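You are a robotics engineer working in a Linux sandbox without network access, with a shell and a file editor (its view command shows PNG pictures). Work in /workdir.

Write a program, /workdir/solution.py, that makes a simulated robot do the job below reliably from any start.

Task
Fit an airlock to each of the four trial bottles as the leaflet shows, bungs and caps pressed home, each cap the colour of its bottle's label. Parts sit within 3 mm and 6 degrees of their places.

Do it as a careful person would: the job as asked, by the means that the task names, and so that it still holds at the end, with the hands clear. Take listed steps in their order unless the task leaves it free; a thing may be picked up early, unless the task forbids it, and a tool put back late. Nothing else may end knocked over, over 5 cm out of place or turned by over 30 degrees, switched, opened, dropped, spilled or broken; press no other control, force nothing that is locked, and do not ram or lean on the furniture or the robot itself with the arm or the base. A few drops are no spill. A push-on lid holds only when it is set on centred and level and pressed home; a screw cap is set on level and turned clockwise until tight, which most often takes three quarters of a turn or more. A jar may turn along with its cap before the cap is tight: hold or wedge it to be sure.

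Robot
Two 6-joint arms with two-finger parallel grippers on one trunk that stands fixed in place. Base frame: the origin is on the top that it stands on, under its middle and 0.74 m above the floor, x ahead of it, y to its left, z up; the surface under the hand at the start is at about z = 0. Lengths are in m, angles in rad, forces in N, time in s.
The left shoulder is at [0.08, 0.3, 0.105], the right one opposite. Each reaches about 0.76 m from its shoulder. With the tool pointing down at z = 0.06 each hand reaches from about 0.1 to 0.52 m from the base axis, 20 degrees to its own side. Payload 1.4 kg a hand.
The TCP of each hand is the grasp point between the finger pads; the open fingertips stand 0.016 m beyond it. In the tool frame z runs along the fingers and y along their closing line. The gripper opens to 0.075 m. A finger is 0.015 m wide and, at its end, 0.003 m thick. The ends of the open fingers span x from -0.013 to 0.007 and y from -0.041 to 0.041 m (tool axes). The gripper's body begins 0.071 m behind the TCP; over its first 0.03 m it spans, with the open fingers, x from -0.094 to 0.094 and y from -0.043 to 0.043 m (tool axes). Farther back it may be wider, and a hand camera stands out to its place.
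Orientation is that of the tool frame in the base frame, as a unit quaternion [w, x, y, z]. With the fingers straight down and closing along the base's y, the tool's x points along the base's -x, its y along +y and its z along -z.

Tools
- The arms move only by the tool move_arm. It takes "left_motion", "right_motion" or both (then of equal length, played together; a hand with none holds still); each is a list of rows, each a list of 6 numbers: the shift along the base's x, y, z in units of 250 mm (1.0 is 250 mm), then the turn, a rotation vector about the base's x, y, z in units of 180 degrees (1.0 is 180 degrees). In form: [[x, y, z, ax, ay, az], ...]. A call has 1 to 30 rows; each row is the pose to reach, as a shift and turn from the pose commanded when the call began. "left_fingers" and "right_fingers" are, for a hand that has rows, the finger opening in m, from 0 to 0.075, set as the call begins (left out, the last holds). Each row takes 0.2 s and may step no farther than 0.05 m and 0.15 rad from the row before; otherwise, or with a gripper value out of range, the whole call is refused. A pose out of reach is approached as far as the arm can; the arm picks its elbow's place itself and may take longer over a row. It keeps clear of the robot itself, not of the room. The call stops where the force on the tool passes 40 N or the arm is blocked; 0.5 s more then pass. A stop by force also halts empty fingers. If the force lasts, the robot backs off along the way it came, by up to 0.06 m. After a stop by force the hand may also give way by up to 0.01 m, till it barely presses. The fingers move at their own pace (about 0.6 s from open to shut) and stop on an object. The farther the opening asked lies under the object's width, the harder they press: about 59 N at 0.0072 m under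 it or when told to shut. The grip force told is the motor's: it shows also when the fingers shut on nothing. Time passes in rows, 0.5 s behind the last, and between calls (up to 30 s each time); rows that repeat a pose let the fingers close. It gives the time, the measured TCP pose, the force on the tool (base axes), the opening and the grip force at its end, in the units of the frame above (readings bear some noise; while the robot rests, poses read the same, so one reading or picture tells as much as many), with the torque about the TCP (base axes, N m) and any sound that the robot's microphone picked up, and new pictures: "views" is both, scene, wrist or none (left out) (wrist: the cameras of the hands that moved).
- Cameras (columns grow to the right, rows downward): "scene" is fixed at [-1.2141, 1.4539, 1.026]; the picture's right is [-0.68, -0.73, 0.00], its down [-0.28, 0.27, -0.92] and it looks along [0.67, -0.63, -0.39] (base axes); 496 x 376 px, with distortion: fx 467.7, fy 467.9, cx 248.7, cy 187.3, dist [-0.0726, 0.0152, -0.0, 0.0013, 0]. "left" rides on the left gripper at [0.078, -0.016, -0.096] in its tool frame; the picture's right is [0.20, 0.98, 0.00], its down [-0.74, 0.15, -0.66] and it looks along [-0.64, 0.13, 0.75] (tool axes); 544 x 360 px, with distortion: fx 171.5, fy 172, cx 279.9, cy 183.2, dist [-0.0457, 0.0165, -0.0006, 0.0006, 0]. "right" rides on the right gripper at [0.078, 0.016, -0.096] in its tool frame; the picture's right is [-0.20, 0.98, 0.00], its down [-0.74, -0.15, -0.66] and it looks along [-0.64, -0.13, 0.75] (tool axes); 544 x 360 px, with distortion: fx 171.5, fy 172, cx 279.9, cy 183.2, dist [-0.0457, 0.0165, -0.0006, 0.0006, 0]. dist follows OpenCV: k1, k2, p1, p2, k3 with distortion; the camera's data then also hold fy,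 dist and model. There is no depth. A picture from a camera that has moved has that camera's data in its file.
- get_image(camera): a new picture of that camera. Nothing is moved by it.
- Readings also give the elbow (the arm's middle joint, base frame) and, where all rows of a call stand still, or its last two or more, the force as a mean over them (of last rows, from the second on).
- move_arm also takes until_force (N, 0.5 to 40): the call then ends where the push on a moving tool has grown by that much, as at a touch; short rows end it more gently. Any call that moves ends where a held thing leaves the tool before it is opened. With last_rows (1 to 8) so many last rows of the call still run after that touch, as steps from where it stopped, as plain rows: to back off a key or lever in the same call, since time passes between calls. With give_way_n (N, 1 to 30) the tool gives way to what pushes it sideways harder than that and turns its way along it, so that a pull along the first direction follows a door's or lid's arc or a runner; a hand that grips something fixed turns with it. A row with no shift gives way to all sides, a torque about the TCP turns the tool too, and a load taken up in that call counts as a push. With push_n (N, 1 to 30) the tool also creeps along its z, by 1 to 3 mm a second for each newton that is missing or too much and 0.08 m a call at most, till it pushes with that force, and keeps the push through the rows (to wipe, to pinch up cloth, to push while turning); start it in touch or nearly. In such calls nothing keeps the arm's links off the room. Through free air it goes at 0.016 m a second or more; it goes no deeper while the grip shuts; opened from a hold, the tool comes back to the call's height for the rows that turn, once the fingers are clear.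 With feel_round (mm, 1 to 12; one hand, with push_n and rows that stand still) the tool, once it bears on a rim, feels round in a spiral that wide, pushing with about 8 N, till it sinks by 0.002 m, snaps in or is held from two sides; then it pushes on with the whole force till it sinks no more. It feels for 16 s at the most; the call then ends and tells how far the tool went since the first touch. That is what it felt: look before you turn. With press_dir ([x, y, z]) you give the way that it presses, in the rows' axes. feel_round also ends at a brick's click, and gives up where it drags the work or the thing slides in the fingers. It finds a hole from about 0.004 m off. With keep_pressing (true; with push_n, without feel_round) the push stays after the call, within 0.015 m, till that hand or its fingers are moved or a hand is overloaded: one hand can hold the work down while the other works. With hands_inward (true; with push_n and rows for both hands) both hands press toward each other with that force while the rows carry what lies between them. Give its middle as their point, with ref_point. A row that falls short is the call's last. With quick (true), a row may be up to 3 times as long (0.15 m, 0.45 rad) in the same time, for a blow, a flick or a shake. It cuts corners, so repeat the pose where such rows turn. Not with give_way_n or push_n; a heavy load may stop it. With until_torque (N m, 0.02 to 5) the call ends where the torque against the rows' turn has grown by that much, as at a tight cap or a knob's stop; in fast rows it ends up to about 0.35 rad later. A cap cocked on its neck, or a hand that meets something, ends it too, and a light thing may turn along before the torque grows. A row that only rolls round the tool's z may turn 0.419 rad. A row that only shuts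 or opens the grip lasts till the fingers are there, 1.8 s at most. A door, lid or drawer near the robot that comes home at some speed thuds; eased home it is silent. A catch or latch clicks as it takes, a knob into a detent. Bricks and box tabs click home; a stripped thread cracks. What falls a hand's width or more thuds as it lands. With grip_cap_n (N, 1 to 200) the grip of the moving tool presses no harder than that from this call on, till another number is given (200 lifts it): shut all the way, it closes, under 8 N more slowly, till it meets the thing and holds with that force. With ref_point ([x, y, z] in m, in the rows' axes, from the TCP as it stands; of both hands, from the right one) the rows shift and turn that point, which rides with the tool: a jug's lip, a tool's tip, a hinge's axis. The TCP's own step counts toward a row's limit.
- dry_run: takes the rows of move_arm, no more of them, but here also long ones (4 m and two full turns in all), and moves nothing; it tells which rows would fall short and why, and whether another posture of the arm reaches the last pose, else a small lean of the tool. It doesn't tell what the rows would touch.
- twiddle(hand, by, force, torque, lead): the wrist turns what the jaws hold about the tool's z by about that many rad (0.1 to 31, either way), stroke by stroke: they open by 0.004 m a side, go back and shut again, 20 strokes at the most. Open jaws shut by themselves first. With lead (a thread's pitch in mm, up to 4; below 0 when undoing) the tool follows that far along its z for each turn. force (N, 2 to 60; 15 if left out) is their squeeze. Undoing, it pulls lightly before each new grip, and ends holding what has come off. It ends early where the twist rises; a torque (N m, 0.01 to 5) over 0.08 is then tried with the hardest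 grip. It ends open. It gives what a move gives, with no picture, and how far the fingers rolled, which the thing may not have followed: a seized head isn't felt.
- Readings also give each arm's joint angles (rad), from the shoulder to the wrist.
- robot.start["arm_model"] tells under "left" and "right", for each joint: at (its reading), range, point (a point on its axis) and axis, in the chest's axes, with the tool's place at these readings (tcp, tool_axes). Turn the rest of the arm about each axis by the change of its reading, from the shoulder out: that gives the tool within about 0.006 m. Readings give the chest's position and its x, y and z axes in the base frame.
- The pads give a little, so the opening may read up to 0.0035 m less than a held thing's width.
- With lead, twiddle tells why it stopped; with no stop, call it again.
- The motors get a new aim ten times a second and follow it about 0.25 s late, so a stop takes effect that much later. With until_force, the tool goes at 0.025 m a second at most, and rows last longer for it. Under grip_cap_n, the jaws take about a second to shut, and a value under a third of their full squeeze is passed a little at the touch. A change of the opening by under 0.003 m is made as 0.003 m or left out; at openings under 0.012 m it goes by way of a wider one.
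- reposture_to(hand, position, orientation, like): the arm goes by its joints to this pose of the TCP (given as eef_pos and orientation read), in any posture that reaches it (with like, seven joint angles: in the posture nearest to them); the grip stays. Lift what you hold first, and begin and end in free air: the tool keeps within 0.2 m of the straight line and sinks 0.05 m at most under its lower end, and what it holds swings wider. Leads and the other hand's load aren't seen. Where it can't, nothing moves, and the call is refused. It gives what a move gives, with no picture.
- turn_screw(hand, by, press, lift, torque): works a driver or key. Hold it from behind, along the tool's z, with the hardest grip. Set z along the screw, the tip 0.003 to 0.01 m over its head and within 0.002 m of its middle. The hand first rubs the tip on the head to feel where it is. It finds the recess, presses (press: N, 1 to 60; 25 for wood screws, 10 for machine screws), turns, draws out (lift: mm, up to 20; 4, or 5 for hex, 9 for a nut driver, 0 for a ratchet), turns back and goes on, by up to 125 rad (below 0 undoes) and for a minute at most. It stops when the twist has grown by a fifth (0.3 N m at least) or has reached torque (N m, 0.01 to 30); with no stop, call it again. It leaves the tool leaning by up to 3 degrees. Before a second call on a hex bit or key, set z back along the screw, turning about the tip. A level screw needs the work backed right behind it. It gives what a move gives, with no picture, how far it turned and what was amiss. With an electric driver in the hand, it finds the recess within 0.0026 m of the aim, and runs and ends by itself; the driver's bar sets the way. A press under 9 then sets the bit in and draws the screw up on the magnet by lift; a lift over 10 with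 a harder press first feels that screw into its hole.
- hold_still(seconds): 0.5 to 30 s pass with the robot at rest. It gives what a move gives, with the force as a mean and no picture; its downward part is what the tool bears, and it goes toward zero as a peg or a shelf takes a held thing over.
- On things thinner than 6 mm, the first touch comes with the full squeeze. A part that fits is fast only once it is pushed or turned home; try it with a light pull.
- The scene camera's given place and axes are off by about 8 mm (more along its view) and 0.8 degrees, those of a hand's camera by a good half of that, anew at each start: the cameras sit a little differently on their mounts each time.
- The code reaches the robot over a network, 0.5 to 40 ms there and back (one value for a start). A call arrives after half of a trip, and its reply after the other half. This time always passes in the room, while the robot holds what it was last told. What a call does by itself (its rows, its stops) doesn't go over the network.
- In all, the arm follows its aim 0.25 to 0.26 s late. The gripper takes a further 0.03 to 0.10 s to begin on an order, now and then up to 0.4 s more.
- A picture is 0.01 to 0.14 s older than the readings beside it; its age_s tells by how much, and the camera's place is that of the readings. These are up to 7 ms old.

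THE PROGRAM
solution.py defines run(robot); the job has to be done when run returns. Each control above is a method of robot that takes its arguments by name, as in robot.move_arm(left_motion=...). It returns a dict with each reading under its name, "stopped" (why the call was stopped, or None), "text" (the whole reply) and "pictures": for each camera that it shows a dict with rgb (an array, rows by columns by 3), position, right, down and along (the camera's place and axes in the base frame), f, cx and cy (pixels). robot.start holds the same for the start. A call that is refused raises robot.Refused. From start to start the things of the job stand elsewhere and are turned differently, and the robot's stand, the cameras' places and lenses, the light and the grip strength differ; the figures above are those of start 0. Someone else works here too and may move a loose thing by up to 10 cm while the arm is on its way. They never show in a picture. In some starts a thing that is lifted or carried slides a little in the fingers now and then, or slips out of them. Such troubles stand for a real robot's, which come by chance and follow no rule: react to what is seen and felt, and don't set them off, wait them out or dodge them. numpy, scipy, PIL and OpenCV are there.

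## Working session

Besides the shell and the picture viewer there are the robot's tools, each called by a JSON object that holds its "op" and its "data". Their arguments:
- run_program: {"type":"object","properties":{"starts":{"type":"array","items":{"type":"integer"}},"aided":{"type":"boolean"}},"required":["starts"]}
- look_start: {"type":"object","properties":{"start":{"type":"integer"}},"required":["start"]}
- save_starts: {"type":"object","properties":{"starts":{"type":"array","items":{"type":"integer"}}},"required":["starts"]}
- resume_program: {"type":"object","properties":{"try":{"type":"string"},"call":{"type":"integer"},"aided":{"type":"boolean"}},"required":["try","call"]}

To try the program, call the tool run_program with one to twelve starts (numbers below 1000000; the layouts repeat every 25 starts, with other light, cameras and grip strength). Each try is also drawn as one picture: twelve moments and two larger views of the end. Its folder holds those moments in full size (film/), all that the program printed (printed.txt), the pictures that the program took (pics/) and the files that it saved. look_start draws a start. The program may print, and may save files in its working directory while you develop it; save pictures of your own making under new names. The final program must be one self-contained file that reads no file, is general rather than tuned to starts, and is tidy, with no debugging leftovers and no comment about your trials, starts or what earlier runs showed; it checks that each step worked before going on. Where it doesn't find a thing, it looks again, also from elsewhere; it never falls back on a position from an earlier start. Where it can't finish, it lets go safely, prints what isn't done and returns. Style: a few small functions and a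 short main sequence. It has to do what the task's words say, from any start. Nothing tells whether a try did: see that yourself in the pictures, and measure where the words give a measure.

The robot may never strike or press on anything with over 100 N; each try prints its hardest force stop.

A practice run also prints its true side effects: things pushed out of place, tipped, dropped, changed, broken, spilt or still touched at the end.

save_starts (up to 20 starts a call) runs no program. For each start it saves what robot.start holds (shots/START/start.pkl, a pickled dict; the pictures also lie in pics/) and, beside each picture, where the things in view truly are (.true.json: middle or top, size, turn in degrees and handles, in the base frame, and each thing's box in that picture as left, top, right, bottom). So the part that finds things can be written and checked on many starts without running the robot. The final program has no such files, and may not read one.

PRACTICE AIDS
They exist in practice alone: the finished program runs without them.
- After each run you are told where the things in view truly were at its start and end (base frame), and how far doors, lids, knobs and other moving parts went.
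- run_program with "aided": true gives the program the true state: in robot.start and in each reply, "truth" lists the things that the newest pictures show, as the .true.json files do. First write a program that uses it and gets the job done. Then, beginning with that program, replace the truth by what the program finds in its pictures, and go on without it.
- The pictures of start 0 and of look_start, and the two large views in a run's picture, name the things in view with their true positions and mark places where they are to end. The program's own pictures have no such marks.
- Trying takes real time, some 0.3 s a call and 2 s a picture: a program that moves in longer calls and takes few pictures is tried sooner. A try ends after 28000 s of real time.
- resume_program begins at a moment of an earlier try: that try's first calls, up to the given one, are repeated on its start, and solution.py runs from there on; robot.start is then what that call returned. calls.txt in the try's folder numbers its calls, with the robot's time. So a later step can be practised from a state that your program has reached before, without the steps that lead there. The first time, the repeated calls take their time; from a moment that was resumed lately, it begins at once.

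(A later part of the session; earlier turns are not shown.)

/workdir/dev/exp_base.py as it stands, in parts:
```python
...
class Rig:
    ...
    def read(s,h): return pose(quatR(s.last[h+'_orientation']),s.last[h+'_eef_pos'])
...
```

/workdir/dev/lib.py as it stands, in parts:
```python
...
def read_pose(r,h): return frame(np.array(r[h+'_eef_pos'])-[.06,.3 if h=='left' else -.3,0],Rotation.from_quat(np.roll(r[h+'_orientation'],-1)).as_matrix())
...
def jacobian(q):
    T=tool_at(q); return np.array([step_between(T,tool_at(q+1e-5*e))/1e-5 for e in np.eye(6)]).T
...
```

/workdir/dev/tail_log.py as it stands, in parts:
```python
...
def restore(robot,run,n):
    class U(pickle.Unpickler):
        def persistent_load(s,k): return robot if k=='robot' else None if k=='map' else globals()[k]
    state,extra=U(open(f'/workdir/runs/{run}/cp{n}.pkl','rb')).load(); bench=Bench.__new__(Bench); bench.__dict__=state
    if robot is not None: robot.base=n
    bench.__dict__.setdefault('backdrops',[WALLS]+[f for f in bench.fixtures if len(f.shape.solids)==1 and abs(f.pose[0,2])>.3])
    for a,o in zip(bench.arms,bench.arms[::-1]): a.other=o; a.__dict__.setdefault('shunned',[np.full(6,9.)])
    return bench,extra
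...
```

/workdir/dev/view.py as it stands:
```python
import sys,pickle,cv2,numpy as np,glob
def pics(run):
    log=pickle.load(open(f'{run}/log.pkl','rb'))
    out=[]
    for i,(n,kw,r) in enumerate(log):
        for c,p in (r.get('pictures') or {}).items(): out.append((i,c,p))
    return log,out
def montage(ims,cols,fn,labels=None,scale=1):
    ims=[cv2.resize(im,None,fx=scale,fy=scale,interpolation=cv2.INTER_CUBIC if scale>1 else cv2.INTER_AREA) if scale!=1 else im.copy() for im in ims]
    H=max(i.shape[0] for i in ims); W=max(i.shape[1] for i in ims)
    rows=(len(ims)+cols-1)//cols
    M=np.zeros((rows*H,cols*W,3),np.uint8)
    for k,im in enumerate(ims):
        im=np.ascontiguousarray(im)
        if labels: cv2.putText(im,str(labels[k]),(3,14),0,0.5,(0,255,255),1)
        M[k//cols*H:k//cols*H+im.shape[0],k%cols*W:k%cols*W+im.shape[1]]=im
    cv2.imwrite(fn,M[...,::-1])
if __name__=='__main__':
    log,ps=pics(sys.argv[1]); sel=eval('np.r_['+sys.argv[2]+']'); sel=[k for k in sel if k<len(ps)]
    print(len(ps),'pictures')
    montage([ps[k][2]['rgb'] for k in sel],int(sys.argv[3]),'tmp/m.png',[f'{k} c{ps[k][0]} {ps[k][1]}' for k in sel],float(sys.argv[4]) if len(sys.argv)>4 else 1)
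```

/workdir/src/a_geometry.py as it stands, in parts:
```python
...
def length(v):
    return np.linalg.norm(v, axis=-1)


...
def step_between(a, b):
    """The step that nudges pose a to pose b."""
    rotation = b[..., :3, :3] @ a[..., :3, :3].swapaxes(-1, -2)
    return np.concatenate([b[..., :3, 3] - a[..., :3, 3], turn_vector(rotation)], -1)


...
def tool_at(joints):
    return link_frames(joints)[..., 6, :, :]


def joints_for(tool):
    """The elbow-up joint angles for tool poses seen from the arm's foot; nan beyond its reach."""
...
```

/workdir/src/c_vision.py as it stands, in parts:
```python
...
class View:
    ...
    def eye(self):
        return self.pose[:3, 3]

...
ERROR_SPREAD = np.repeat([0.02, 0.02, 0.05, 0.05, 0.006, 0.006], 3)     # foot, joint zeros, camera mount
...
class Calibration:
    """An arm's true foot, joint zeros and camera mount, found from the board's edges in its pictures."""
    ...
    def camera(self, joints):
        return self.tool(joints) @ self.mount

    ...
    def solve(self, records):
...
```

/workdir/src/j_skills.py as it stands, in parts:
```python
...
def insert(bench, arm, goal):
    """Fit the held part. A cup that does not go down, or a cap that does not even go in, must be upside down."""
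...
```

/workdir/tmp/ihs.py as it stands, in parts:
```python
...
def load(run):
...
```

```bash
cd /workdir && cat tmp/bias.py tmp/cup29.py tmp/ins.py; cat dev/lib.py; ls runs/029 runs/029/*107*
```

```text
import sys,re,glob,numpy as np
np.set_printoptions(precision=2,suppress=True,linewidth=190)
V=lambda s:np.array([float(x) for x in s.split()])
R=[];H={}
for run in sorted(glob.glob(f'runs/{sys.argv[1]}*')):
    for l in open(run+'/trace.txt'):
        m=re.search(r'plan (left|right) (\w+)',l)
        if m: side,kind=m[1],m[2] if m[2] in('cup','bung','body') else 'cap'
        m=re.search(r'hand .*err \[([^\]]*)\]',l)
        if m: he=V(m[1]); H.setdefault((kind,side),[]).append(he)
        m=re.search(r'home \[([^\]]*)\] \[([^\]]*)\] err \[([^\]]*)\].*true \[([^\]]*)\]',l)
        if m:
            neck=np.array([-60,round((V(m[4])[1]-40)/80)*80+40,0]); R.append((side=='right',*he,*V(m[1]),*(V(m[2])-neck),*(V(m[4])-neck)))
for k,v in H.items():
    v=np.array(v); v=v[np.hypot(*v[:,:2].T)<4]; print(k,len(v),v.mean(0),v.std(0))
R=np.array(R); R=R[np.hypot(R[:,1],R[:,2])<4]
for nm,a in zip(('hand err','settle miss','aim','true'),np.split(R[R[:,0]==1,1:],4,1)): print(nm,a.mean(0),a.std(0))
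A=R[R[:,0]==1]; d=A[:,10:12]+A[:,1:3]-A[:,4:6]; print('drift from hover to release',d.mean(0),d.std(0))
import sys,re; sys.path.insert(0,'dev')
from lib import *
exec(open('dev/tail_log.py').read())
np.set_printoptions(precision=0)
rows=[]
for r in sorted(glob.glob(f'runs/{sys.argv[1]}*')):
    log=pickle.load(open(r+'/log.pkl','rb')); I=pickle.load(open(r+'/inside.pkl','rb'))
    for h in I:
        o=h['origin']; neck=min(NECKS,key=lambda n:length(n[:2]-h['goal'][:2,3])); seq=[]
        for i in range(h['n']-8,len(log)):
            T=[t for t in log[i][2].get('truth',[]) or [] if t['name'].endswith('cup') and length(np.array(t['centre'][:2])-o[:2]-neck[:2])<.008 and t['centre'][2]>.19]
            if T: seq.append((i,tuple(int(round(x)) for x in (np.array(T[0]['centre'])-o-neck*[1,1,0])*1000),T[0]['tilt']))
        held=[s for s in seq if s[0]<=h['n']][-1:]; down=[s for s in seq if s[1][2]<199]
        ch=[s for k,s in enumerate(down) if k==0 or s[1:]!=down[k-1][1:]]
        y=h['tool'][:3,1]; pitch=np.degrees(np.arccos(-h['tool'][2,2]))
        print(r[-3:],h['n'],h['side'][0],'pitch %3.0f'%pitch,'yaw %4.0f'%np.degrees(np.arctan2(h['tool'][1,2],h['tool'][0,2])),'w %.1f'%(h['opening']*1000),*[f'{s[1]}/{s[2]}' for s in held],'->',*[f'{s[0]}:{s[1][:2]}' for s in ch])
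import sys; sys.path.insert(0,'tmp')
from ih import *
from multiprocessing import Pool
def cases(run):
    fn=f'cache/ins_{run}.pkl'
    if not os.path.exists(fn):
        log=pickle.load(open(f'runs/{run}/log.pkl','rb')); I=pickle.load(open(f'runs/{run}/inside.pkl','rb')); Hs=hand_cases(f'runs/{run}'); out=[]
        for h in I:
            V=[]
            for (n,kw,r),(pose,joints,tc) in zip(log[h['n']-1:h['n']+1][::-1],h['views']):
                cam=kw['camera']; v=View(r['pictures'][cam],joints,pose); v.table_colour=tc; v.cam=cam; v.rgb=r['pictures'][cam]['rgb']; V.append(v)
            h['views']=V; p=(h['tool']@h['new'])[:3,3]; h['true']=min((t for t in h['truth'] if t['name'].endswith('cup')),key=lambda t:length(np.array(t['centre'])-h['origin']-p))
            h['hover']=[x for x in Hs if x['n']<h['n']][-1]
            if h['true']['tilt']<90 and len(h['hover']['views'])==2:
                for x in (h,h['hover']): x['views']=[{**v.__dict__,'image':None} for v in x['views']]
                out.append(h)
        pickle.dump(out,open(fn,'wb'))
    H=pickle.load(open(fn,'rb'))
    for h in H:
      for x in (h,h['hover']):
        V=[]
        for d in x['views']: v=View.__new__(View); v.__dict__=d; v.image=cv2.GaussianBlur(v.rgb.astype(np.float32),(0,0),.7); V.append(v)
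        x['views']=V
    return H
def one(run):
    cv2.setNumThreads(1); out=[]
    for h in cases(run):
        b,arm,V=setup(h); e0=err(h,arm.load)[0]; lib.SECOND(b,arm,V); e,tl=err(h,arm.load); out.append((run[-3:],h['n'],*e,tl,h['true']['tilt'],*e0))
    return out
if __name__=='__main__':
    runs=[os.path.basename(r) for p in sys.argv[1].split(',') for r in sorted(glob.glob(f'runs/{p}*'))]
    lib.SECOND=lambda b,a,V:lib.find_in_hand(b,a,V)
    for s in sys.argv[2:] or ['']:
        exec(s,lib.__dict__); R=sum(Pool(2).map(one,runs),[]); R=[r for r in R if r[:2]!=('106',449)]; A=np.array([r[2:] for r in R])
        print(s[:60].replace('\n',';'),len(A),'mean',A[:,:3].mean(0),'sd',A[:,:3].std(0),'| model',A[:,5:].mean(0),A[:,5:].std(0),*[f'{r[0]}/{r[1]}:{np.hypot(r[2],r[3]):.1f}' for r in R if np.hypot(r[2],r[3])>1.7])
import sys,pickle,glob,time,os
sys.path.insert(0,'/workdir/dev')
from view import pics,montage
for _f in sorted(glob.glob('/workdir/src/[a-y]_*.py')): exec(compile(open(_f).read(),_f,'exec'))
np.set_printoptions(precision=2,suppress=True,linewidth=190)
SC=np.r_[[1000]*3,[57.3]*3]
def read_pose(r,h): return frame(np.array(r[h+'_eef_pos'])-[.06,.3 if h=='left' else -.3,0],Rotation.from_quat(np.roll(r[h+'_orientation'],-1)).as_matrix())
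def cam_of(p,h): return frame(p['position']-[.06,.3 if h=='left' else -.3,0],Rotation.from_matrix(np.array([p['right'],p['down'],p['along']]).T).as_matrix())
def draw(view,things,scene,sc=2,col=(0,255,0)):
    im=cv2.resize(view.image.clip(0,255).astype(np.uint8),None,fx=sc,fy=sc,interpolation=cv2.INTER_CUBIC)
    for t in things:
        for u in outline(view,t,scene)[1]:
            x,y=((u+.5)*sc-.5).round().astype(int); im[y,x]=col
            im[y:y+1+(sc>2),x:x+2]=col
    return im
class Replay:
    "Arms and calibrated survey views from a logged run"
    def __init__(s,run,n=11):
        s.name=run; s.log=pickle.load(open(run+'/log.pkl','rb')); s.start=s.log[0][2]; s.Refused=KeyError
        s.arms={h:Arm(s,h) for h in('left','right')}; s.views={h:[] for h in s.arms}; s.truth={}
        for i,(name,kw,r) in enumerate(s.log):
            if 'time' in r and 'left_eef_pos' in r:
                for a in s.arms.values(): a.take(r)
            if all(len(v)>=n for v in s.views.values()): break
            for t in r.get('truth',[]): s.truth[tuple(t['centre'])]=t
            if name=='get_image' and kw['camera']!='scene':
                s.r=r; s.views[kw['camera']].append(s.arms[kw['camera']].look())
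        s.at=i
    def get_image(s,camera): return s.r
    def calibrate(s):
        for h,a in s.arms.items():
            a.model.find_board(s.views[h]); a.model.fit(s.views[h],LANDMARKS[:3],Scene(FURNITURE),[28,22,16,12],False); a.model.fit(s.views[h],LANDMARKS,Scene(FURNITURE),[9,6,4,3,2,2])
        return s
def true_parts(R):
    "truth in the board frame: kind, colour, centre, tilt, yaw"
    lay=int(R.name.split('start')[-1])%25; T=dict(R.truth)
    for f in glob.glob(f'/workdir/shots/{lay}/pics/*.true.json'):
        import json; j=json.load(open(f)); j=j if isinstance(j,list) else j.get('things',j)
        for t in j: T.setdefault(tuple(t['centre']),t)
    a=R.arms['left']; m=a.foot-a.model.foot[:3,3]; mat=np.array([min((.305,.355),key=lambda x:abs(x-m[0])),min((-.1,-.05,0,.05,.1),key=lambda y:abs(y-m[1])),0])
    for t in T.values():
        if t['name']=='black work board': mat=np.array([*t['centre'][:2],0])
    out=[]
    for t in T.values():
        k=t['name'].split()[-1]; c=np.array(t['centre'])-mat
        if k in('bung','body','cup','cap') and not any(o[0]==k and length(o[2]-c)<.005 for o in out): out.append((k,t['name'].split()[0] if k=='cap' else k,c,t['tilt'],t['yaw']))
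    return out
def prepared(run):
    R=Replay(run).calibrate(); S=Scene(FURNITURE)
    for h in R.views:
        c=table_colour(R.views[h],S)
        for v in R.views[h]: v.table_colour=c
    R.all=R.views['left']+R.views['right']; return R
def jacobian(q):
    T=tool_at(q); return np.array([step_between(T,tool_at(q+1e-5*e))/1e-5 for e in np.eye(6)]).T
def chain(*parts):
    out=[]
    for run,n in parts:
        log=pickle.load(open(f'runs/{run}/log.pkl','rb')); out+=log[(1 if out else 0):(n+1 if n else None)]
    return out
def cached(run):
    "views (calibrated), truth list, models of a survey run"
    fn='cache/'+os.path.basename(run)+'.pkl'
    if not os.path.exists(fn):
        R=prepared(run); V=[{**v.__dict__,'image':v.image.astype(np.float16),'maps':{}} for v in R.all]
        pickle.dump((V,true_parts(R),{h:a.model.__dict__ for h,a in R.arms.items()},{k:R.start[k] for k in R.start if k!='truth'}),open(fn,'wb'))
    V,P,M,start=pickle.load(open(fn,'rb')); views=[]
    for d in V: v=View.__new__(View); v.__dict__=d; v.image=v.image.astype(np.float32); views.append(v)
    return views,P,M,start
def surveys(pat='*'):
    return sorted(r for p in pat.split(',') for r in glob.glob('runs/00[78]_start'+p)+glob.glob('surveys/*_start'+p))
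def offline_bench(run):
    "a Bench with a survey's calibration and detected parts, arms at REST"
    views,P,M,start=cached(run)
    class R: pass
    R.start=start; b=Bench(R)
    for a in b.arms:
        a.model.__dict__=M[a.side]; a.joints=posture(a,REST); foot=a.model.foot[:3,3]*[1,1,0]
        b.fixtures+=[Thing(cone(0,.15,.055)+box(.045,.105,0,.025),frame(foot)),Thing(cone(0,.9,.04),frame(foot-a.foot))]
    b.fixtures.append(find_leaflet(views,Scene(FURNITURE))); b.views=views
    for k,c,p in pickle.load(open('cache/det'+run[-3:]+'.pkl','rb')):
        if k in('cup','cap') and p[2,2]<-.5: p=frame_along(p[:3,3],-p[:3,2])
        b.loose.append(Part(globals()[k.upper()],p,c))
    return b
KINDS={'bung':BUNG,'body':BODY,'cup':CUP,'cap':CAP}
def hand_cases(run):
    "in-hand looks of a traced run: dict with views (watcher first), true centre/tilt/yaw"
    log=pickle.load(open(f'{run}/log.pkl','rb')); H=pickle.load(open(f'{run}/hands.pkl','rb')); base=int(os.environ.get('BASE',0))
    for h in H:
        ims=[(i,kw['camera'],r) for i,(n,kw,r) in enumerate(log[:h['n']-base+1]) if n=='get_image'][-len(h['views']):]; V=[]
        if 'cams' in h: ims=ims[-1:]+ims[:-1]
        for (i,cam,r),(pose,joints,tc) in zip(ims,h['views']):
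            v=View(r['pictures'][cam],joints,pose); v.table_colour=tc; v.cam=cam; v.rgb=r['pictures'][cam]['rgb']; V.append(v)
        h['views']=V; p=(h['tool']@h['new'])[:3,3]; T=[t for t in h['truth'] if t['name'].endswith(h['kind'])]
        h['true']=min(T,key=lambda t:length(np.array(t['centre'])-h['origin']-p)) if T else None
    return H
def crop_at(view,things,place,half=70,sc=3,raw=False):
    im=draw(view,[] if raw else things,Scene(things),sc); x,y=(view.project(place[None])[0]*sc).astype(int); im=np.pad(im,[(600,600),(600,600),(0,0)]); x=np.clip(x,0,544*sc); y=np.clip(y,0,360*sc)
    return im[y+600-half*sc:y+600+half*sc,x+600-half*sc:x+600+half*sc]
def patch(fn,*pairs):
    import inspect,glob,re
    src=''.join(open(f).read() for f in sorted(glob.glob('/workdir/src/*.py')))
    m=re.search(r'^def '+fn+r'\(.*?(?=^\S)',src+'\n#',re.S|re.M); s=m[0]
    for a,b in zip(pairs[::2],pairs[1::2]): assert a in s,a; s=s.replace(a,b)
    exec(s,globals())
ls: cannot access 'runs/029/*107*': No such file or directory
```

```bash
cd /workdir && export PYTHONPATH=dev:$PYTHONPATH; python3 tmp/cup29.py 029; python3 tmp/bias.py 029; cat tmp/ih.py | head -40
```

```text
101 301 r pitch  31 yaw   44 w 19.5 (-2, 0, 223)/4 -> 302:(1, 2) 447:(0, 2) 448:(0, 3) 449:(0, 2) 451:(0, 3) 452:(0, 2) 486:(0, 3) 538:(0, 2)
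101 356 r pitch  55 yaw  101 w 20.5 (-2, 0, 216)/1 -> 357:(-3, 1) 474:(-4, 1) 475:(-4, 0) 476:(-3, 1) 484:(-3, 1) 485:(-2, 1)
101 389 r pitch  59 yaw    8 w 20.5 (-1, 1, 218)/1 -> 390:(-1, 0) 510:(0, 0) 511:(-1, 0) 514:(0, 0)
101 425 r pitch  55 yaw   69 w 20.8 (-1, 0, 219)/1 -> 426:(-1, -1) 537:(0, -2) 538:(1, -2) 539:(0, -2) 540:(-1, -1) 541:(0, -1)
102 329 r pitch  45 yaw   -1 w 20.8 (-1, 1, 219)/2 -> 330:(-1, 2) 449:(-1, 1) 452:(-1, 1) 453:(-1, 1) 507:(-1, 2)
102 363 r pitch  45 yaw    8 w 20.8 (-1, 0, 218)/0 -> 364:(-1, -1)
102 391 r pitch  45 yaw   20 w 20.3 (-2, 0, 218)/1 -> 392:(-1, 1) 504:(-1, 2) 505:(-1, 2) 506:(-1, 2) 507:(-1, 2) 509:(-1, 2)
102 425 r pitch  76 yaw   30 w 20.8 (0, 2, 219)/1 -> 426:(-1, 2) 532:(-1, 2) 533:(-1, 1) 534:(-1, 2)
103 301 r pitch  45 yaw   80 w 20.6 (0, -1, 218)/0 -> 302:(-1, -1) 421:(0, -1) 422:(0, 1) 423:(-1, 0) 424:(-1, -1) 426:(-1, 0)
103 332 r pitch  45 yaw   90 w 20.4 (-2, 0, 218)/0 -> 333:(-1, 0) 334:(-2, 1) 448:(-3, 0) 449:(-2, 1) 450:(-2, 1)
103 366 r pitch  45 yaw   32 w 20.6 (-2, 0, 219)/2 -> 367:(-2, 0) 368:(-2, 0) 474:(-1, 0) 475:(-1, 1) 476:(-2, 0)
103 397 r pitch  70 yaw   20 w 20.6 (-1, -1, 217)/1 -> 398:(-1, 0) 502:(0, 0) 503:(-1, 0) 504:(-1, -1) 505:(-1, -1) 506:(-1, -1) 507:(-1, 0)
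104 287 r pitch  45 yaw   59 w 20.8 (-1, 0, 220)/2 -> 288:(-3, 1) 415:(-2, 1) 416:(-1, 2) 417:(-2, 2) 421:(-3, 1)
104 316 r pitch  45 yaw   77 w 20.8 (-1, 0, 219)/2 -> 317:(1, 0) 449:(1, 0) 450:(1, 0) 451:(1, 1) 452:(1, 0)
104 346 r pitch  45 yaw   11 w 20.8 (-1, 0, 218)/0 -> 347:(-1, 0) 474:(-1, 1) 475:(-1, 0)
104 393 r pitch  69 yaw   -0 w 20.8 (-1, 1, 219)/1 -> 394:(-1, 1) 498:(-1, 2) 499:(-1, 2) 500:(-1, 1) 501:(-2, 1) 503:(-1, 1)
106 319 r pitch  46 yaw   91 w 20.8 (-1, 0, 219)/1 -> 320:(-1, 0) 435:(-1, 1) 440:(-1, 0) 451:(0, 0) 474:(-1, 0)
106 353 r pitch  45 yaw   99 w 20.8 (-1, 2, 220)/1 -> 354:(-1, 0) 355:(-2, 0) 356:(-1, 0) 435:(-2, 0) 439:(-1, 0) 451:(-2, 0) 500:(-2, 0) 501:(-2, 0) 503:(-2, -1) 504:(-2, 0)
106 388 r pitch  45 yaw   31 w 21.0 (-2, 0, 218)/0 -> 389:(-2, 2) 391:(-1, 0) 392:(-2, 2) 530:(-3, 1) 531:(-2, 3) 535:(-1, 3) 537:(0, 4) 539:(0, 3)
106 449 l pitch  47 yaw  -50 w 20.6 (-2, 1, 222)/6 -> 450:(-2, 1) 451:(-1, 1) 452:(-2, 0) 578:(-1, -1) 579:(-2, -1) 581:(-2, 0) 582:(-2, -1)
107 376 r pitch  45 yaw   80 w 20.5 (0, 0, 217)/0 -> 377:(0, -1) 514:(0, -2) 515:(1, -1) 516:(0, -2) 518:(0, -2) 519:(0, -2)
107 406 r pitch  45 yaw   21 w 20.8 (-1, 0, 221)/1 -> 407:(0, 1) 542:(-1, 1) 543:(-1, 1) 544:(-1, 2)
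107 436 r pitch  46 yaw   29 w 21.1 (1, 1, 218)/2 -> 437:(1, 1) 568:(2, 2) 569:(2, 2) 571:(2, 2) 573:(1, 1) 605:(2, 1)
107 480 r pitch  80 yaw   30 w 19.5 (-2, 0, 218)/179 ->
111 345 r pitch  44 yaw   15 w 20.6 (-1, -1, 218)/1 -> 346:(0, 0) 348:(0, -1) 349:(0, 0)
111 371 r pitch  45 yaw   87 w 20.7 (0, -1, 218)/1 -> 372:(1, -1) 495:(0, 0) 497:(0, -1) 511:(1, -1)
111 407 r pitch  69 yaw   29 w 20.6 (-1, 0, 218)/1 -> 408:(-1, 1) 410:(0, 1) 496:(0, 2) 538:(0, 1)
111 443 r pitch  69 yaw   40 w 20.7 (-2, 0, 217)/1 -> 444:(-2, 0) 560:(-3, 0) 561:(-3, 0)
113 349 r pitch  45 yaw   79 w 20.9 (0, -1, 217)/1 -> 350:(0, -1)
113 381 r pitch  45 yaw   90 w 20.9 (-2, 0, 220)/6 -> 382:(-3, 0) 496:(-3, 0) 498:(-3, 0)
113 410 r pitch  46 yaw   30 w 20.9 (-2, -1, 216)/1 -> 411:(2, 0) 524:(1, -1) 525:(2, -1) 526:(1, -2) 527:(1, -1)
113 445 r pitch  60 yaw   31 w 20.5 (-1, 1, 215)/2 -> 446:(0, 0) 447:(-2, 1) 448:(-1, 0) 449:(-2, 2) 550:(-2, 1) 552:(-2, 1)
117 343 r pitch  44 yaw   77 w 20.6 (-1, 0, 220)/1 -> 344:(-1, 0) 345:(-2, -1) 461:(-2, -1) 462:(-2, -1)
117 378 l pitch  44 yaw  -10 w 20.6 (1, 1, 221)/1 -> 379:(2, 0) 485:(1, 0)
117 406 r pitch  45 yaw   30 w 20.6 (-3, 0, 219)/1 -> 407:(-3, 0)
117 439 r pitch  55 yaw   72 w 21.0 (-2, 0, 218)/1 -> 440:(-2, 0) 541:(-1, -1) 543:(-2, -1) 544:(-2, -1) 546:(-2, -1)
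119 300 r pitch  45 yaw   59 w 20.5 (-2, 2, 217)/1 -> 301:(0, 1) 414:(0, 1) 416:(0, 1) 417:(0, 0) 419:(0, 1)
119 331 r pitch  45 yaw    2 w 20.8 (0, 1, 217)/1 -> 332:(-1, 1) 334:(-1, -1) 335:(0, 1) 442:(-1, 1) 443:(1, 1) 444:(-2, 1) 445:(-1, 2) 451:(0, 2) 454:(0, 2)
119 362 r pitch  46 yaw   12 w 21.1 (-2, -1, 219)/1 -> 363:(-3, 1)
119 393 r pitch  45 yaw   23 w 20.8 (-1, 0, 219)/0 -> 394:(-2, 0) 395:(-2, 1) 500:(-2, 1) 501:(-2, 1) 502:(-2, 0)
121 302 r pitch  46 yaw    8 w 20.5 (-1, -1, 218)/0 -> 303:(-1, -1) 305:(-1, -1) 306:(-1, -2) 440:(-2, -2) 441:(-1, -2) 442:(-1, -2)
121 335 l pitch  55 yaw  -20 w 20.9 (-1, 0, 219)/1 -> 336:(-1, 1) 461:(0, 1) 462:(0, 2) 463:(-1, 1) 465:(-1, 2) 466:(0, 2) 467:(-1, 1)
121 370 r pitch  79 yaw   30 w 20.7 (-1, 0, 219)/1 -> 371:(-1, 0) 492:(-1, 1) 493:(-2, -1) 494:(0, 1) 504:(1, 2) 505:(1, 2) 506:(0, 2) 508:(0, 1)
121 417 r pitch  59 yaw   29 w 20.7 (-1, 0, 216)/0 -> 418:(-2, 1) 419:(-2, 1) 420:(-2, 0) 530:(-2, 0) 531:(-2, -1) 532:(-2, -1) 533:(-2, 0) 534:(-2, -1) 535:(-2, -1)
122 340 r pitch  45 yaw   10 w 20.7 (-1, 0, 220)/0 -> 341:(1, 1) 475:(0, 1) 476:(1, 1)
122 377 r pitch  45 yaw   24 w 20.7 (0, 0, 218)/1 -> 378:(-1, -2) 379:(-2, 0) 380:(-2, 2) 503:(-2, 2) 504:(-2, 2) 505:(-2, 2) 507:(-2, 2)
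122 408 l pitch  45 yaw  -81 w 20.7 (1, 0, 220)/0 -> 409:(1, 1) 527:(1, 1) 528:(1, 0)
122 444 r pitch  79 yaw   21 w 20.7 (-2, 0, 215)/1 -> 445:(-2, 0) 569:(-1, 2) 570:(-1, 0) 571:(-2, -1) 573:(-2, -1) 574:(-2, -1) 575:(-2, -1)
('bung', 'left') 48 [0.02 0.23 0.71] [0.67 0.66 0.73]
('body', 'left') 47 [-0.4  -0.02  0.59] [0.71 1.09 0.63]
('cup', 'right') 45 [ 0.02 -0.07  0.23] [0.6  0.52 0.61]
('cap', 'right') 50 [-0.28 -0.22  0.19] [0.51 0.5  0.43]
('cap', 'left') 6 [-1.08  0.8   0.5 ] [0.33 0.5  0.41]
('body', 'right') 8 [-0.26  1.09  0.29] [0.67 1.28 0.75]
('cup', 'left') 3 [-0.33  0.    0.23] [0.39 0.43 0.31]
hand err [ 0.03 -0.08  0.21] [0.6  0.53 0.6 ]
settle miss [ 0.06  0.   -0.01] [0.34 0.54 0.9 ]
aim [ -0.61  -0.22 218.62] [0.79 0.56 1.75]
true [ -1.16   0.09 218.25] [0.8  0.76 1.49]
drift from hover to release [-1.19  0.01] [0.88 0.63]
import os; os.environ['OMP_NUM_THREADS']=os.environ['OPENBLAS_NUM_THREADS']='1'
import sys; sys.path.insert(0,'dev')
from lib import *
import lib
class FA(Arm):
    def __init__(s,h):
        s.T=h['tool']; s.opening=h['opening']; s.load=Part(KINDS[h['kind']],s.T@h['old'],h['colour']); s.grip=h['old'].copy()
        class M: mount=h['mount'] if 'mount' in h else inverse(s.T)@[v for v in h['views'] if v.cam==h['side']][0].pose
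        s.model=M
    tool=property(lambda s:s.T)
def setup(h):
    arm=FA(h); b=Bench.__new__(Bench); b.fixtures=list(FURNITURE); b.loose=[]; b.fitted=[]
    for t in h['truth']:
        for k in (BUNG,BODY,CAP):
            for n in NECKS:
                if t['name'].endswith(k.name) and length(np.array(t['centre'])-h['origin']-n-k.seat*UP)<.003: b.fitted.append(Part(k,frame(n+k.seat*UP),k.name))
    if 'fitted' in h: b.fitted=[Part(KINDS[k],p,k) for k,p in h['fitted']]
    V=sorted(h['views'],key=lambda v:v.cam!=h['side'])
    for v in V:
        if not hasattr(v,'pose0'):
            v.pose0=v.pose; arm.blank_out(v)
            if v.cam!=h['side']:
                o=FA(h); o.T=v.pose@inverse(frame([.078,.016 if v.cam=='right' else -.016,-.096],np.array([[-.2,.98,0],[-.74,-.15,-.66],[-.64,-.13,.75]] if v.cam=='right' else [[.2,.98,0],[-.74,.15,-.66],[-.64,.13,.75]]).T)); o.opening=.045; o.blank_out(v)
        v.pose=v.pose0
    return b,arm,V
def err(h,part):
    return (part.place+h['origin']-h['true']['centre'])*1000,np.degrees(np.arccos(part.axis[2].clip(-1,1)))
if __name__=='__main__':
  for run in sys.argv[1].split(','):
    for h in hand_cases(glob.glob(f'runs/{run}*')[0]):
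        if len(h['views'])<2 or not h['true'] or h['kind'] not in sys.argv[2]: continue
        b,arm,V=setup(h); t=time.time(); st=find_in_hand(b,arm,V); e,tl=err(h,arm.load); P0=arm.load.pose; g=arm.grip; tip=lambda P:carry(P,-arm.load.kind.half_length*UP[None])[0]
        s=''
        for k in range(3):
            b,arm,V=setup(h); arm.grip=nudged(g,RANDOM.uniform(-1,1,6)*[.006,0,.006,0,.3,0]); find_in_hand(b,arm,V); s+=f' {length(tip(arm.load.pose)-tip(P0))*1000:.1f}'
        print(h['n'],h['kind'],'err',e.round(1),f"tilt {tl:.1f}/{h['true']['tilt']}",'stray',((carry(st,P0[None,:3,3])[0]-P0[:3,3])*1000).round(1),'grip',(step_between(h['old'],g)*SC)[[0,1,2,4]].round(1),'rep',s)
```

```bash
cd /workdir && export PYTHONPATH=dev:$PYTHONPATH; cat > tmp/back.py <<'E'
import sys; sys.path.insert(0,'dev')
from lib import *
rows=[]
for r in sorted(glob.glob(f'runs/{sys.argv[1]}*')):
    log=pickle.load(open(r+'/log.pkl','rb')); I=pickle.load(open(r+'/inside.pkl','rb')); H=pickle.load(open(r+'/hands.pkl','rb'))
    def state(h):
        side=h['side']; Q=[joints_for(read_pose(x[2],side)) for x in log[:h['n']+1] if side+'_eef_pos' in x[2]]
        Q=np.array(Q); play=np.zeros(6)
        for d in np.diff(Q,axis=0): play=np.clip(play+d/0.002,-1,1)
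        C=None; aim=None
        P=(h['tool']@h['new'])[:3,3]; t=min((t for t in h['truth'] if t['name'].endswith('cup')),key=lambda t:length(np.array(t['centre'])-h['origin']-P))
        rr=[x[2] for x in log[:h['n']+1] if side+'_wrist_force' in x[2]][-1]
        q=Q[-1]; J=jacobian(q); T=tool_at(q); Jp=J[:3]+np.cross(J[3:].T,T[:3,:3]@h['new'][:3,3]).T
        tau=J.T@np.r_[rr[side+'_wrist_force'],rr[side+'_torque']]
        return (np.array(t['centre'])-h['origin']-P)*1000,Jp,play,tau,q,t['tilt']
    for h in I:
        g=[x for x in H if x['n']<h['n']][-1]
        a,b=state(g),state(h)
        if b[5]<5: rows.append((r[-3:],h['side'],a,b))
pickle.dump(rows,open('tmp/back.pkl','wb'))
E
python3 tmp/back.py 029; cat > tmp/back2.py <<'E'
import pickle,numpy as np
np.set_printoptions(precision=2,suppress=True,linewidth=190)
R=pickle.load(open('tmp/back.pkl','rb'))
d=np.array([b[0]-a[0] for _,_,a,b in R]); print(len(d),d.mean(0),d.std(0))
print('play hover',np.mean([a[2] for *_,a,b in R],0),'release',np.mean([b[2] for *_,a,b in R],0))
print('tau hover',np.mean([a[3] for *_,a,b in R],0),np.std([a[3] for *_,a,b in R],0),'release',np.mean([b[3] for *_,a,b in R],0),np.std([b[3] for *_,a,b in R],0))
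for nm,k in (('play',2),('tau',3)):
    A=np.concatenate([b[1]*b[k]-a[1]*a[k] for *_,a,b in R]); x=np.linalg.lstsq(A,d.ravel(),rcond=None)[0]; res=(d.ravel()-A@x).reshape(-1,3)
    print(nm,x,'+-',res.std()*np.sqrt(np.diag(np.linalg.inv(A.T@A))),res.mean(0),res.std(0))
for run in sorted({r[0] for r in R}): print(run,*[(b[0]-a[0]).round(1) for n,s,a,b in R if n==run])
E
python3 tmp/back2.py
```

```text
45 [-1.08 -0.06 -0.42] [0.89 0.63 0.5 ]
play hover [ 0.68  0.49 -0.09  0.27  0.25 -0.1 ] release [-0.16 -0.24  0.5  -0.48 -0.03 -0.02]
tau hover [-0.07  0.11  0.21  0.17  0.03 -0.01] [0.24 0.23 0.29 0.21 0.1  0.04] release [ 0.02 -0.15 -0.31 -0.19 -0.    0.01] [0.26 0.19 0.24 0.17 0.1  0.04]
play [-2.54  0.18  0.64 -0.98 -2.06 -2.19] +- [0.23 0.24 0.3  0.34 0.59 1.27] [-0.43 -0.37 -0.3 ] [0.63 0.61 0.54]
tau [ 2.78 -0.54  0.9  -8.22  0.46 48.22] +- [ 1.39  1.24  1.28  2.04  7.25 41.54] [-0.71  0.24 -0.19] [0.8  0.66 0.53]
101 [-1.7  0.9 -0.4] [-1.6 -0.3 -0.5] [-2.2  0.8 -0.7] [-0.2 -0.4 -0.4]
102 [-1.6  0.8 -0.3] [-1.4 -0.3 -0.1] [-2.1 -0.4  0.1] [-0.8  0.5  0.7]
103 [-0.2 -0.8 -0.4] [-1.9 -0.2 -0.1] [-2.  -0.8 -0.3] [-1.3 -0.3 -0.1]
104 [0.4 0.3 0.2] [-1.  -0.1 -0.3] [-0.8 -0.7 -0.3] [-0.8 -0.   0.1]
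106 [-1.5  0.1 -0.5] [-1.4 -0.1 -0.2] [-2.2  0.6 -0.8]
107 [-0.5 -0.3 -0.4] [-0.7  0.   0.3] [ 0.6 -0.7 -0.8]
111 [-1.   0.5 -0.7] [ 0.4 -0.9  0.1] [-0.7 -0.2 -0.9] [-0.8  0.7  0.4]
113 [-0.4  0.2 -0.9] [-1.6 -1.4 -1.7] [-2.4  0.  -0.5]
117 [-1.2 -0.  -0.2] [ 0.5  1.5 -0.4] [-3.2 -0.4 -1.5] [-1.7 -0.3 -0.9]
119 [-1.3  1.4 -1.4] [-0.9  0.8 -0.9] [-2.  -0.2 -1. ] [-1.4 -0.6 -1. ]
121 [-0.6 -0.4 -0.8] [-1.3 -0.9 -0.8] [-1.3  0.5  0.4] [-1.7 -0.6 -0.2]
122 [-1.2  0.3 -0.1] [-0.  -1.3 -0.1] [ 1.4  0.3 -0.5] [-1.6  0.  -0.3]
```

```bash
cd /workdir && cat tmp/cal5.py; ls tmp/*.pkl cache | head -60 | tr '\n' ' '
```

```text
import sys; sys.path.insert(0,'dev')
from lib import *
exec(open('dev/tail_log.py').read())
def views(run,upto):
    log=pickle.load(open(f'runs/{run}/log.pkl','rb')); B,_=restore(None,run,upto)
    class R:
        def get_image(s,camera): return s.r
    for i,(n,kw,r) in enumerate(log[:upto+1]):
        if 'left_eef_pos' in r:
            for a in B.arms: a.take(r)
        if n=='get_image':
            a=B.arms[kw['camera']=='right']; a.robot=R(); a.robot.r=r; v=a.look(); v.n=i; yield B,a,v
def free_fit(v,marks,scene,reaches=(24,20,16,12,9,6,4,3,2,2),spread=np.repeat([.02,.08],3)):
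    p0=v.pose
    for reach in reaches:
        w,p=edge_evidence(v,marks,scene,reach,v.eye); t=np.diag(spread**-2.)
        v.pose=nudged(v.pose,np.linalg.solve(w+t,-p+t@step_between(v.pose,p0)))
    return step_between(p0,v.pose)
if __name__=='__main__':
    ims=[]
    for B,a,v in views('029_start107',343):
        if v.n in (257,332,229):
            marks=LANDMARKS+[p for p in B.fitted if p.kind is BUNG]; S=Scene(FURNITURE+B.fitted)
            st=free_fit(v,marks,S); print(v.n,v.joints,st*SC,(a.model.joints(v.pose@inverse(a.model.mount))-v.joints)*57.3)
            ims.append(draw(v,marks,S,2))
    montage(ims[1:],2,'tmp/m.png',['257','332'],.7)
tmp/back.pkl tmp/col2.pkl tmp/dry.pkl tmp/selfc.pkl  cache: 007_start100.pkl 007_start101.pkl 007_start103.pkl 007_start105.pkl 008_start102.pkl 008_start104.pkl 008_start106.pkl 008_start107.pkl 008_start108.pkl 008_start109.pkl 008_start110.pkl 008_start111.pkl 008_start112.pkl 008_start113.pkl 008_start114.pkl 008_start115.pkl 020_start116.pkl 022_start117.pkl 022_start118.pkl 022_start119.pkl 022_start120.pkl 022_start121.pkl 022_start122.pkl 022_start123.pkl 022_start124.pkl bore.pkl det100.pkl det101.pkl det102.pkl det103.pkl det104.pkl det105.pkl det106.pkl det107.pkl det108.pkl det109.pkl det110.pkl det111.pkl det112.pkl det113.pkl det114.pkl det115.pkl det116.pkl det117.pkl det118.pkl det119.pkl det120.pkl det121.pkl det122.pkl det123.pkl det124.pkl first_body_028_start101.pkl first_body_028_start102.pkl first_body_028_start104.pkl 
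```

```bash
cd /workdir && export PYTHONPATH=dev:$PYTHONPATH; cat > tmp/back3.py <<'E'
import os; os.environ['OMP_NUM_THREADS']=os.environ['OPENBLAS_NUM_THREADS']='1'
import sys; sys.path.insert(0,'dev')
from lib import *
import lib
exec(open('dev/tail_log.py').read())
from multiprocessing import Pool
def one(run):
    "the calibration records of a run, each with the motors' history"
    log=pickle.load(open(run+'/log.pkl','rb')); n=max(int(f.split('cp')[-1][:-4]) for f in glob.glob(run+'/cp*.pkl')); B,_=restore(None,os.path.basename(run),n); out=[]
    for a in B.arms:
        idx=[i for i,x in enumerate(log) if a.side+'_eef_pos' in x[2]]; Q=np.array([joints_for(read_pose(log[i][2],a.side)) for i in idx]); k=0; K=[]
        for rec in a.model.records:
            k+=np.nonzero(np.abs(Q[k:]-rec[0]).max(1)<1e-7)[0][0]; K.append(k)
        out.append((run[-3:],a.side,a.model.__dict__,Q,K,idx))
    return out
if __name__=='__main__': pickle.dump(sum(Pool(2).map(one,sorted(glob.glob('runs/029*'))),[]),open('tmp/back3.pkl','wb'))
E
python3 tmp/back3.py; cat > tmp/back4.py <<'E'
import os; os.environ['OMP_NUM_THREADS']=os.environ['OPENBLAS_NUM_THREADS']='1'
import sys; sys.path.insert(0,'dev')
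from lib import *
def plays(Q,b):
    p=np.zeros(6); out=[p]
    for d in np.nan_to_num(np.diff(Q,axis=0)): p=np.clip(p+d/b,-1,1); out.append(p)
    return np.array(out)
def fit(d,S,free):
    M=Calibration.__new__(Calibration); M.__dict__=dict(d); q,P,W,g=map(np.array,zip(*M.records)); x=np.r_[M.errors,np.zeros(6)]; sp=np.r_[ERROR_SPREAD,np.where(free,.01,1e-7)]
    Wi=np.linalg.inv(W+np.eye(6)*1e-3); z=(Wi@g[...,None])[...,0]; w=np.ones(len(q))
    def f(x): M.errors=x[:18]; return step_between(P,M.camera(q-S*x[18:]))
    for it in range(6):
        s0=f(x); J=np.stack([(f(x+1e-6*e)-s0)/1e-6 for e in np.eye(24)],1); r=z-s0; chi=np.einsum('ni,nij,nj->n',r,W,r); w=1/(1+chi/20)
        H=(w[:,None,None]*J@W@J.swapaxes(1,2)).sum(0)+np.diag(sp**-2); x=x+np.linalg.solve(H,(w[:,None,None]*J@W@r[...,None]).sum(0)[:,0]-x/sp**2)
    return x,np.sqrt(np.diag(np.linalg.inv(H))),chi
if __name__=='__main__':
  D=pickle.load(open('tmp/back3.pkl','rb')); np.set_printoptions(precision=1)
  for run,side,d,Q,K,idx in D:
    S=plays(Q,.0025)[K]; c0=fit(d,S,np.zeros(6))[2]; x1,_,c1=fit(d,S,np.eye(6)[0]); x,s,c=fit(d,S,np.ones(6))
    print(run,side[0],len(K),'chi %.1f %.1f %.1f'%(np.median(c0),np.median(c1),np.median(c)),'b1 %.1f'%(x1[18]*1000),x[18:]*1000,'zeros',x[6:12]*57.3)
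  print(s[18:]*1000)
E
python3 tmp/back4.py
```

```text
101 l 40 chi 4.4 3.4 3.1 b1 1.7 [1.8 0.3 0.1 0.5 0.6 0.6] zeros [ 0.3  0.2 -0.5  1.5  0.7  0.5]
101 r 47 chi 3.4 3.0 3.3 b1 0.7 [ 0.8 -0.   0.1  0.3  0.6  0. ] zeros [-0.3  0.4 -0.5  2.  -1.   3.9]
102 l 38 chi 4.1 3.3 3.1 b1 1.8 [ 1.8  0.   0.1 -0.2  0.3  0.5] zeros [-0.4  0.9 -0.4  2.8 -1.  -1.8]
102 r 37 chi 2.9 2.9 2.6 b1 1.5 [ 1.7 -0.  -0.4  0.5  0.9  0.5] zeros [ 0.2  0.6 -1.   0.1  1.1  0.3]
103 l 37 chi 4.0 2.9 2.9 b1 1.3 [ 1.2 -0.2  0.1  0.5  0.5  0.8] zeros [ 0.3  0.9 -0.5  1.4  0.8  4.5]
103 r 38 chi 3.2 3.2 2.6 b1 1.3 [ 1.5 -0.4  0.   0.9  0.5  0.3] zeros [-0.2  0.2 -1.3  0.6  0.1  1.3]
104 l 35 chi 3.5 3.4 2.9 b1 1.3 [ 1.6  0.1  0.2  1.  -0.2  1. ] zeros [0.3 0.6 0.2 0.5 1.4 0.5]
104 r 39 chi 2.6 2.4 2.2 b1 1.4 [ 1.5 -0.2  0.   0.4  0.7  0.5] zeros [ 0.1  0.9 -0.4 -1.   0.8 -1.4]
106 l 45 chi 4.2 3.2 3.2 b1 1.8 [1.8 0.1 0.9 0.3 0.6 0.1] zeros [-0.4  0.5 -0.5 -4.  -2.3  0.4]
106 r 37 chi 3.5 3.0 2.5 b1 1.4 [1.6 1.1 0.6 0.3 0.6 0.6] zeros [-0.1  1.  -0.1  4.9 -0.7 -0.3]
107 l 97 chi 4.2 3.6 3.6 b1 1.1 [ 1.1  0.2 -0.2  0.1 -0.1 -0.2] zeros [-0.3  1.1 -1.6  7.6 -2.1 -1. ]
107 r 85 chi 4.1 3.4 3.1 b1 1.7 [ 1.8 -0.1 -0.   0.5  0.5  0.3] zeros [ 0.   0.1 -0.4 -2.7  0.8 -1.5]
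111 l 40 chi 3.3 2.8 2.6 b1 1.2 [ 1.3 -0.3 -0.2  0.1  0.4  0.5] zeros [ 0.  -0.  -0.7 -3.5  0.5 -1.6]
111 r 38 chi 2.9 3.0 2.6 b1 1.3 [ 1.6 -0.1  0.1  0.4  0.9  0.5] zeros [-0.5  0.2 -0.6  2.5 -2.3 -0.5]
113 l 36 chi 3.3 3.0 2.8 b1 1.7 [ 1.7  0.3  0.2  0.5  0.7 -0.1] zeros [ 0.2  0.8 -0.5  4.  -0.3  0.9]
113 r 41 chi 3.1 3.3 3.0 b1 0.9 [ 1.   0.1  0.5  0.7  1.  -0. ] zeros [-0.   0.5 -1.1  0.1  0.2  4.4]
117 l 40 chi 3.8 3.2 3.1 b1 1.4 [ 1.6 -0.4 -0.1  0.3  0.3  0.8] zeros [ 0.3  0.4 -0.2  2.1  1.   2.2]
117 r 34 chi 3.3 3.3 3.1 b1 1.2 [ 1.4 -0.2  0.1  0.8  1.1  0.6] zeros [ 0.1  0.7 -1.1  0.2  1.1  0.8]
119 l 39 chi 3.6 2.9 3.1 b1 1.2 [1.3 0.  0.2 0.1 0.4 0.7] zeros [ 0.2  0.4 -0.3 -2.2  0.9 -1.5]
119 r 37 chi 3.0 2.5 2.7 b1 1.6 [1.8 0.  0.1 0.4 0.5 0.4] zeros [ 0.3  0.7 -0.9  3.9  1.   0.1]
121 l 38 chi 3.4 3.0 2.7 b1 1.1 [ 1.2  0.1 -0.2 -0.6  0.6  0.2] zeros [-0.3  0.8  0.   1.4 -2.2  5.7]
121 r 39 chi 2.4 2.0 2.1 b1 1.1 [ 1.2 -0.3 -0.1  0.2  0.7 -0.2] zeros [-0.3  0.7 -1.  -3.1 -0.5  1.4]
122 l 41 chi 3.7 3.5 3.2 b1 1.5 [ 1.6 -0.4 -0.3  0.   0.7  0.5] zeros [ 0.2  0.5 -0.2 -0.1  1.1  3.4]
122 r 44 chi 3.5 3.0 2.6 b1 0.9 [ 1.  -0.4 -0.1  0.2  0.4  0.5] zeros [ 0.1 -0.1 -0.6 -3.6 -0.3 -2.2]
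[0.4 0.4 0.3 0.4 0.4 0.4]
```

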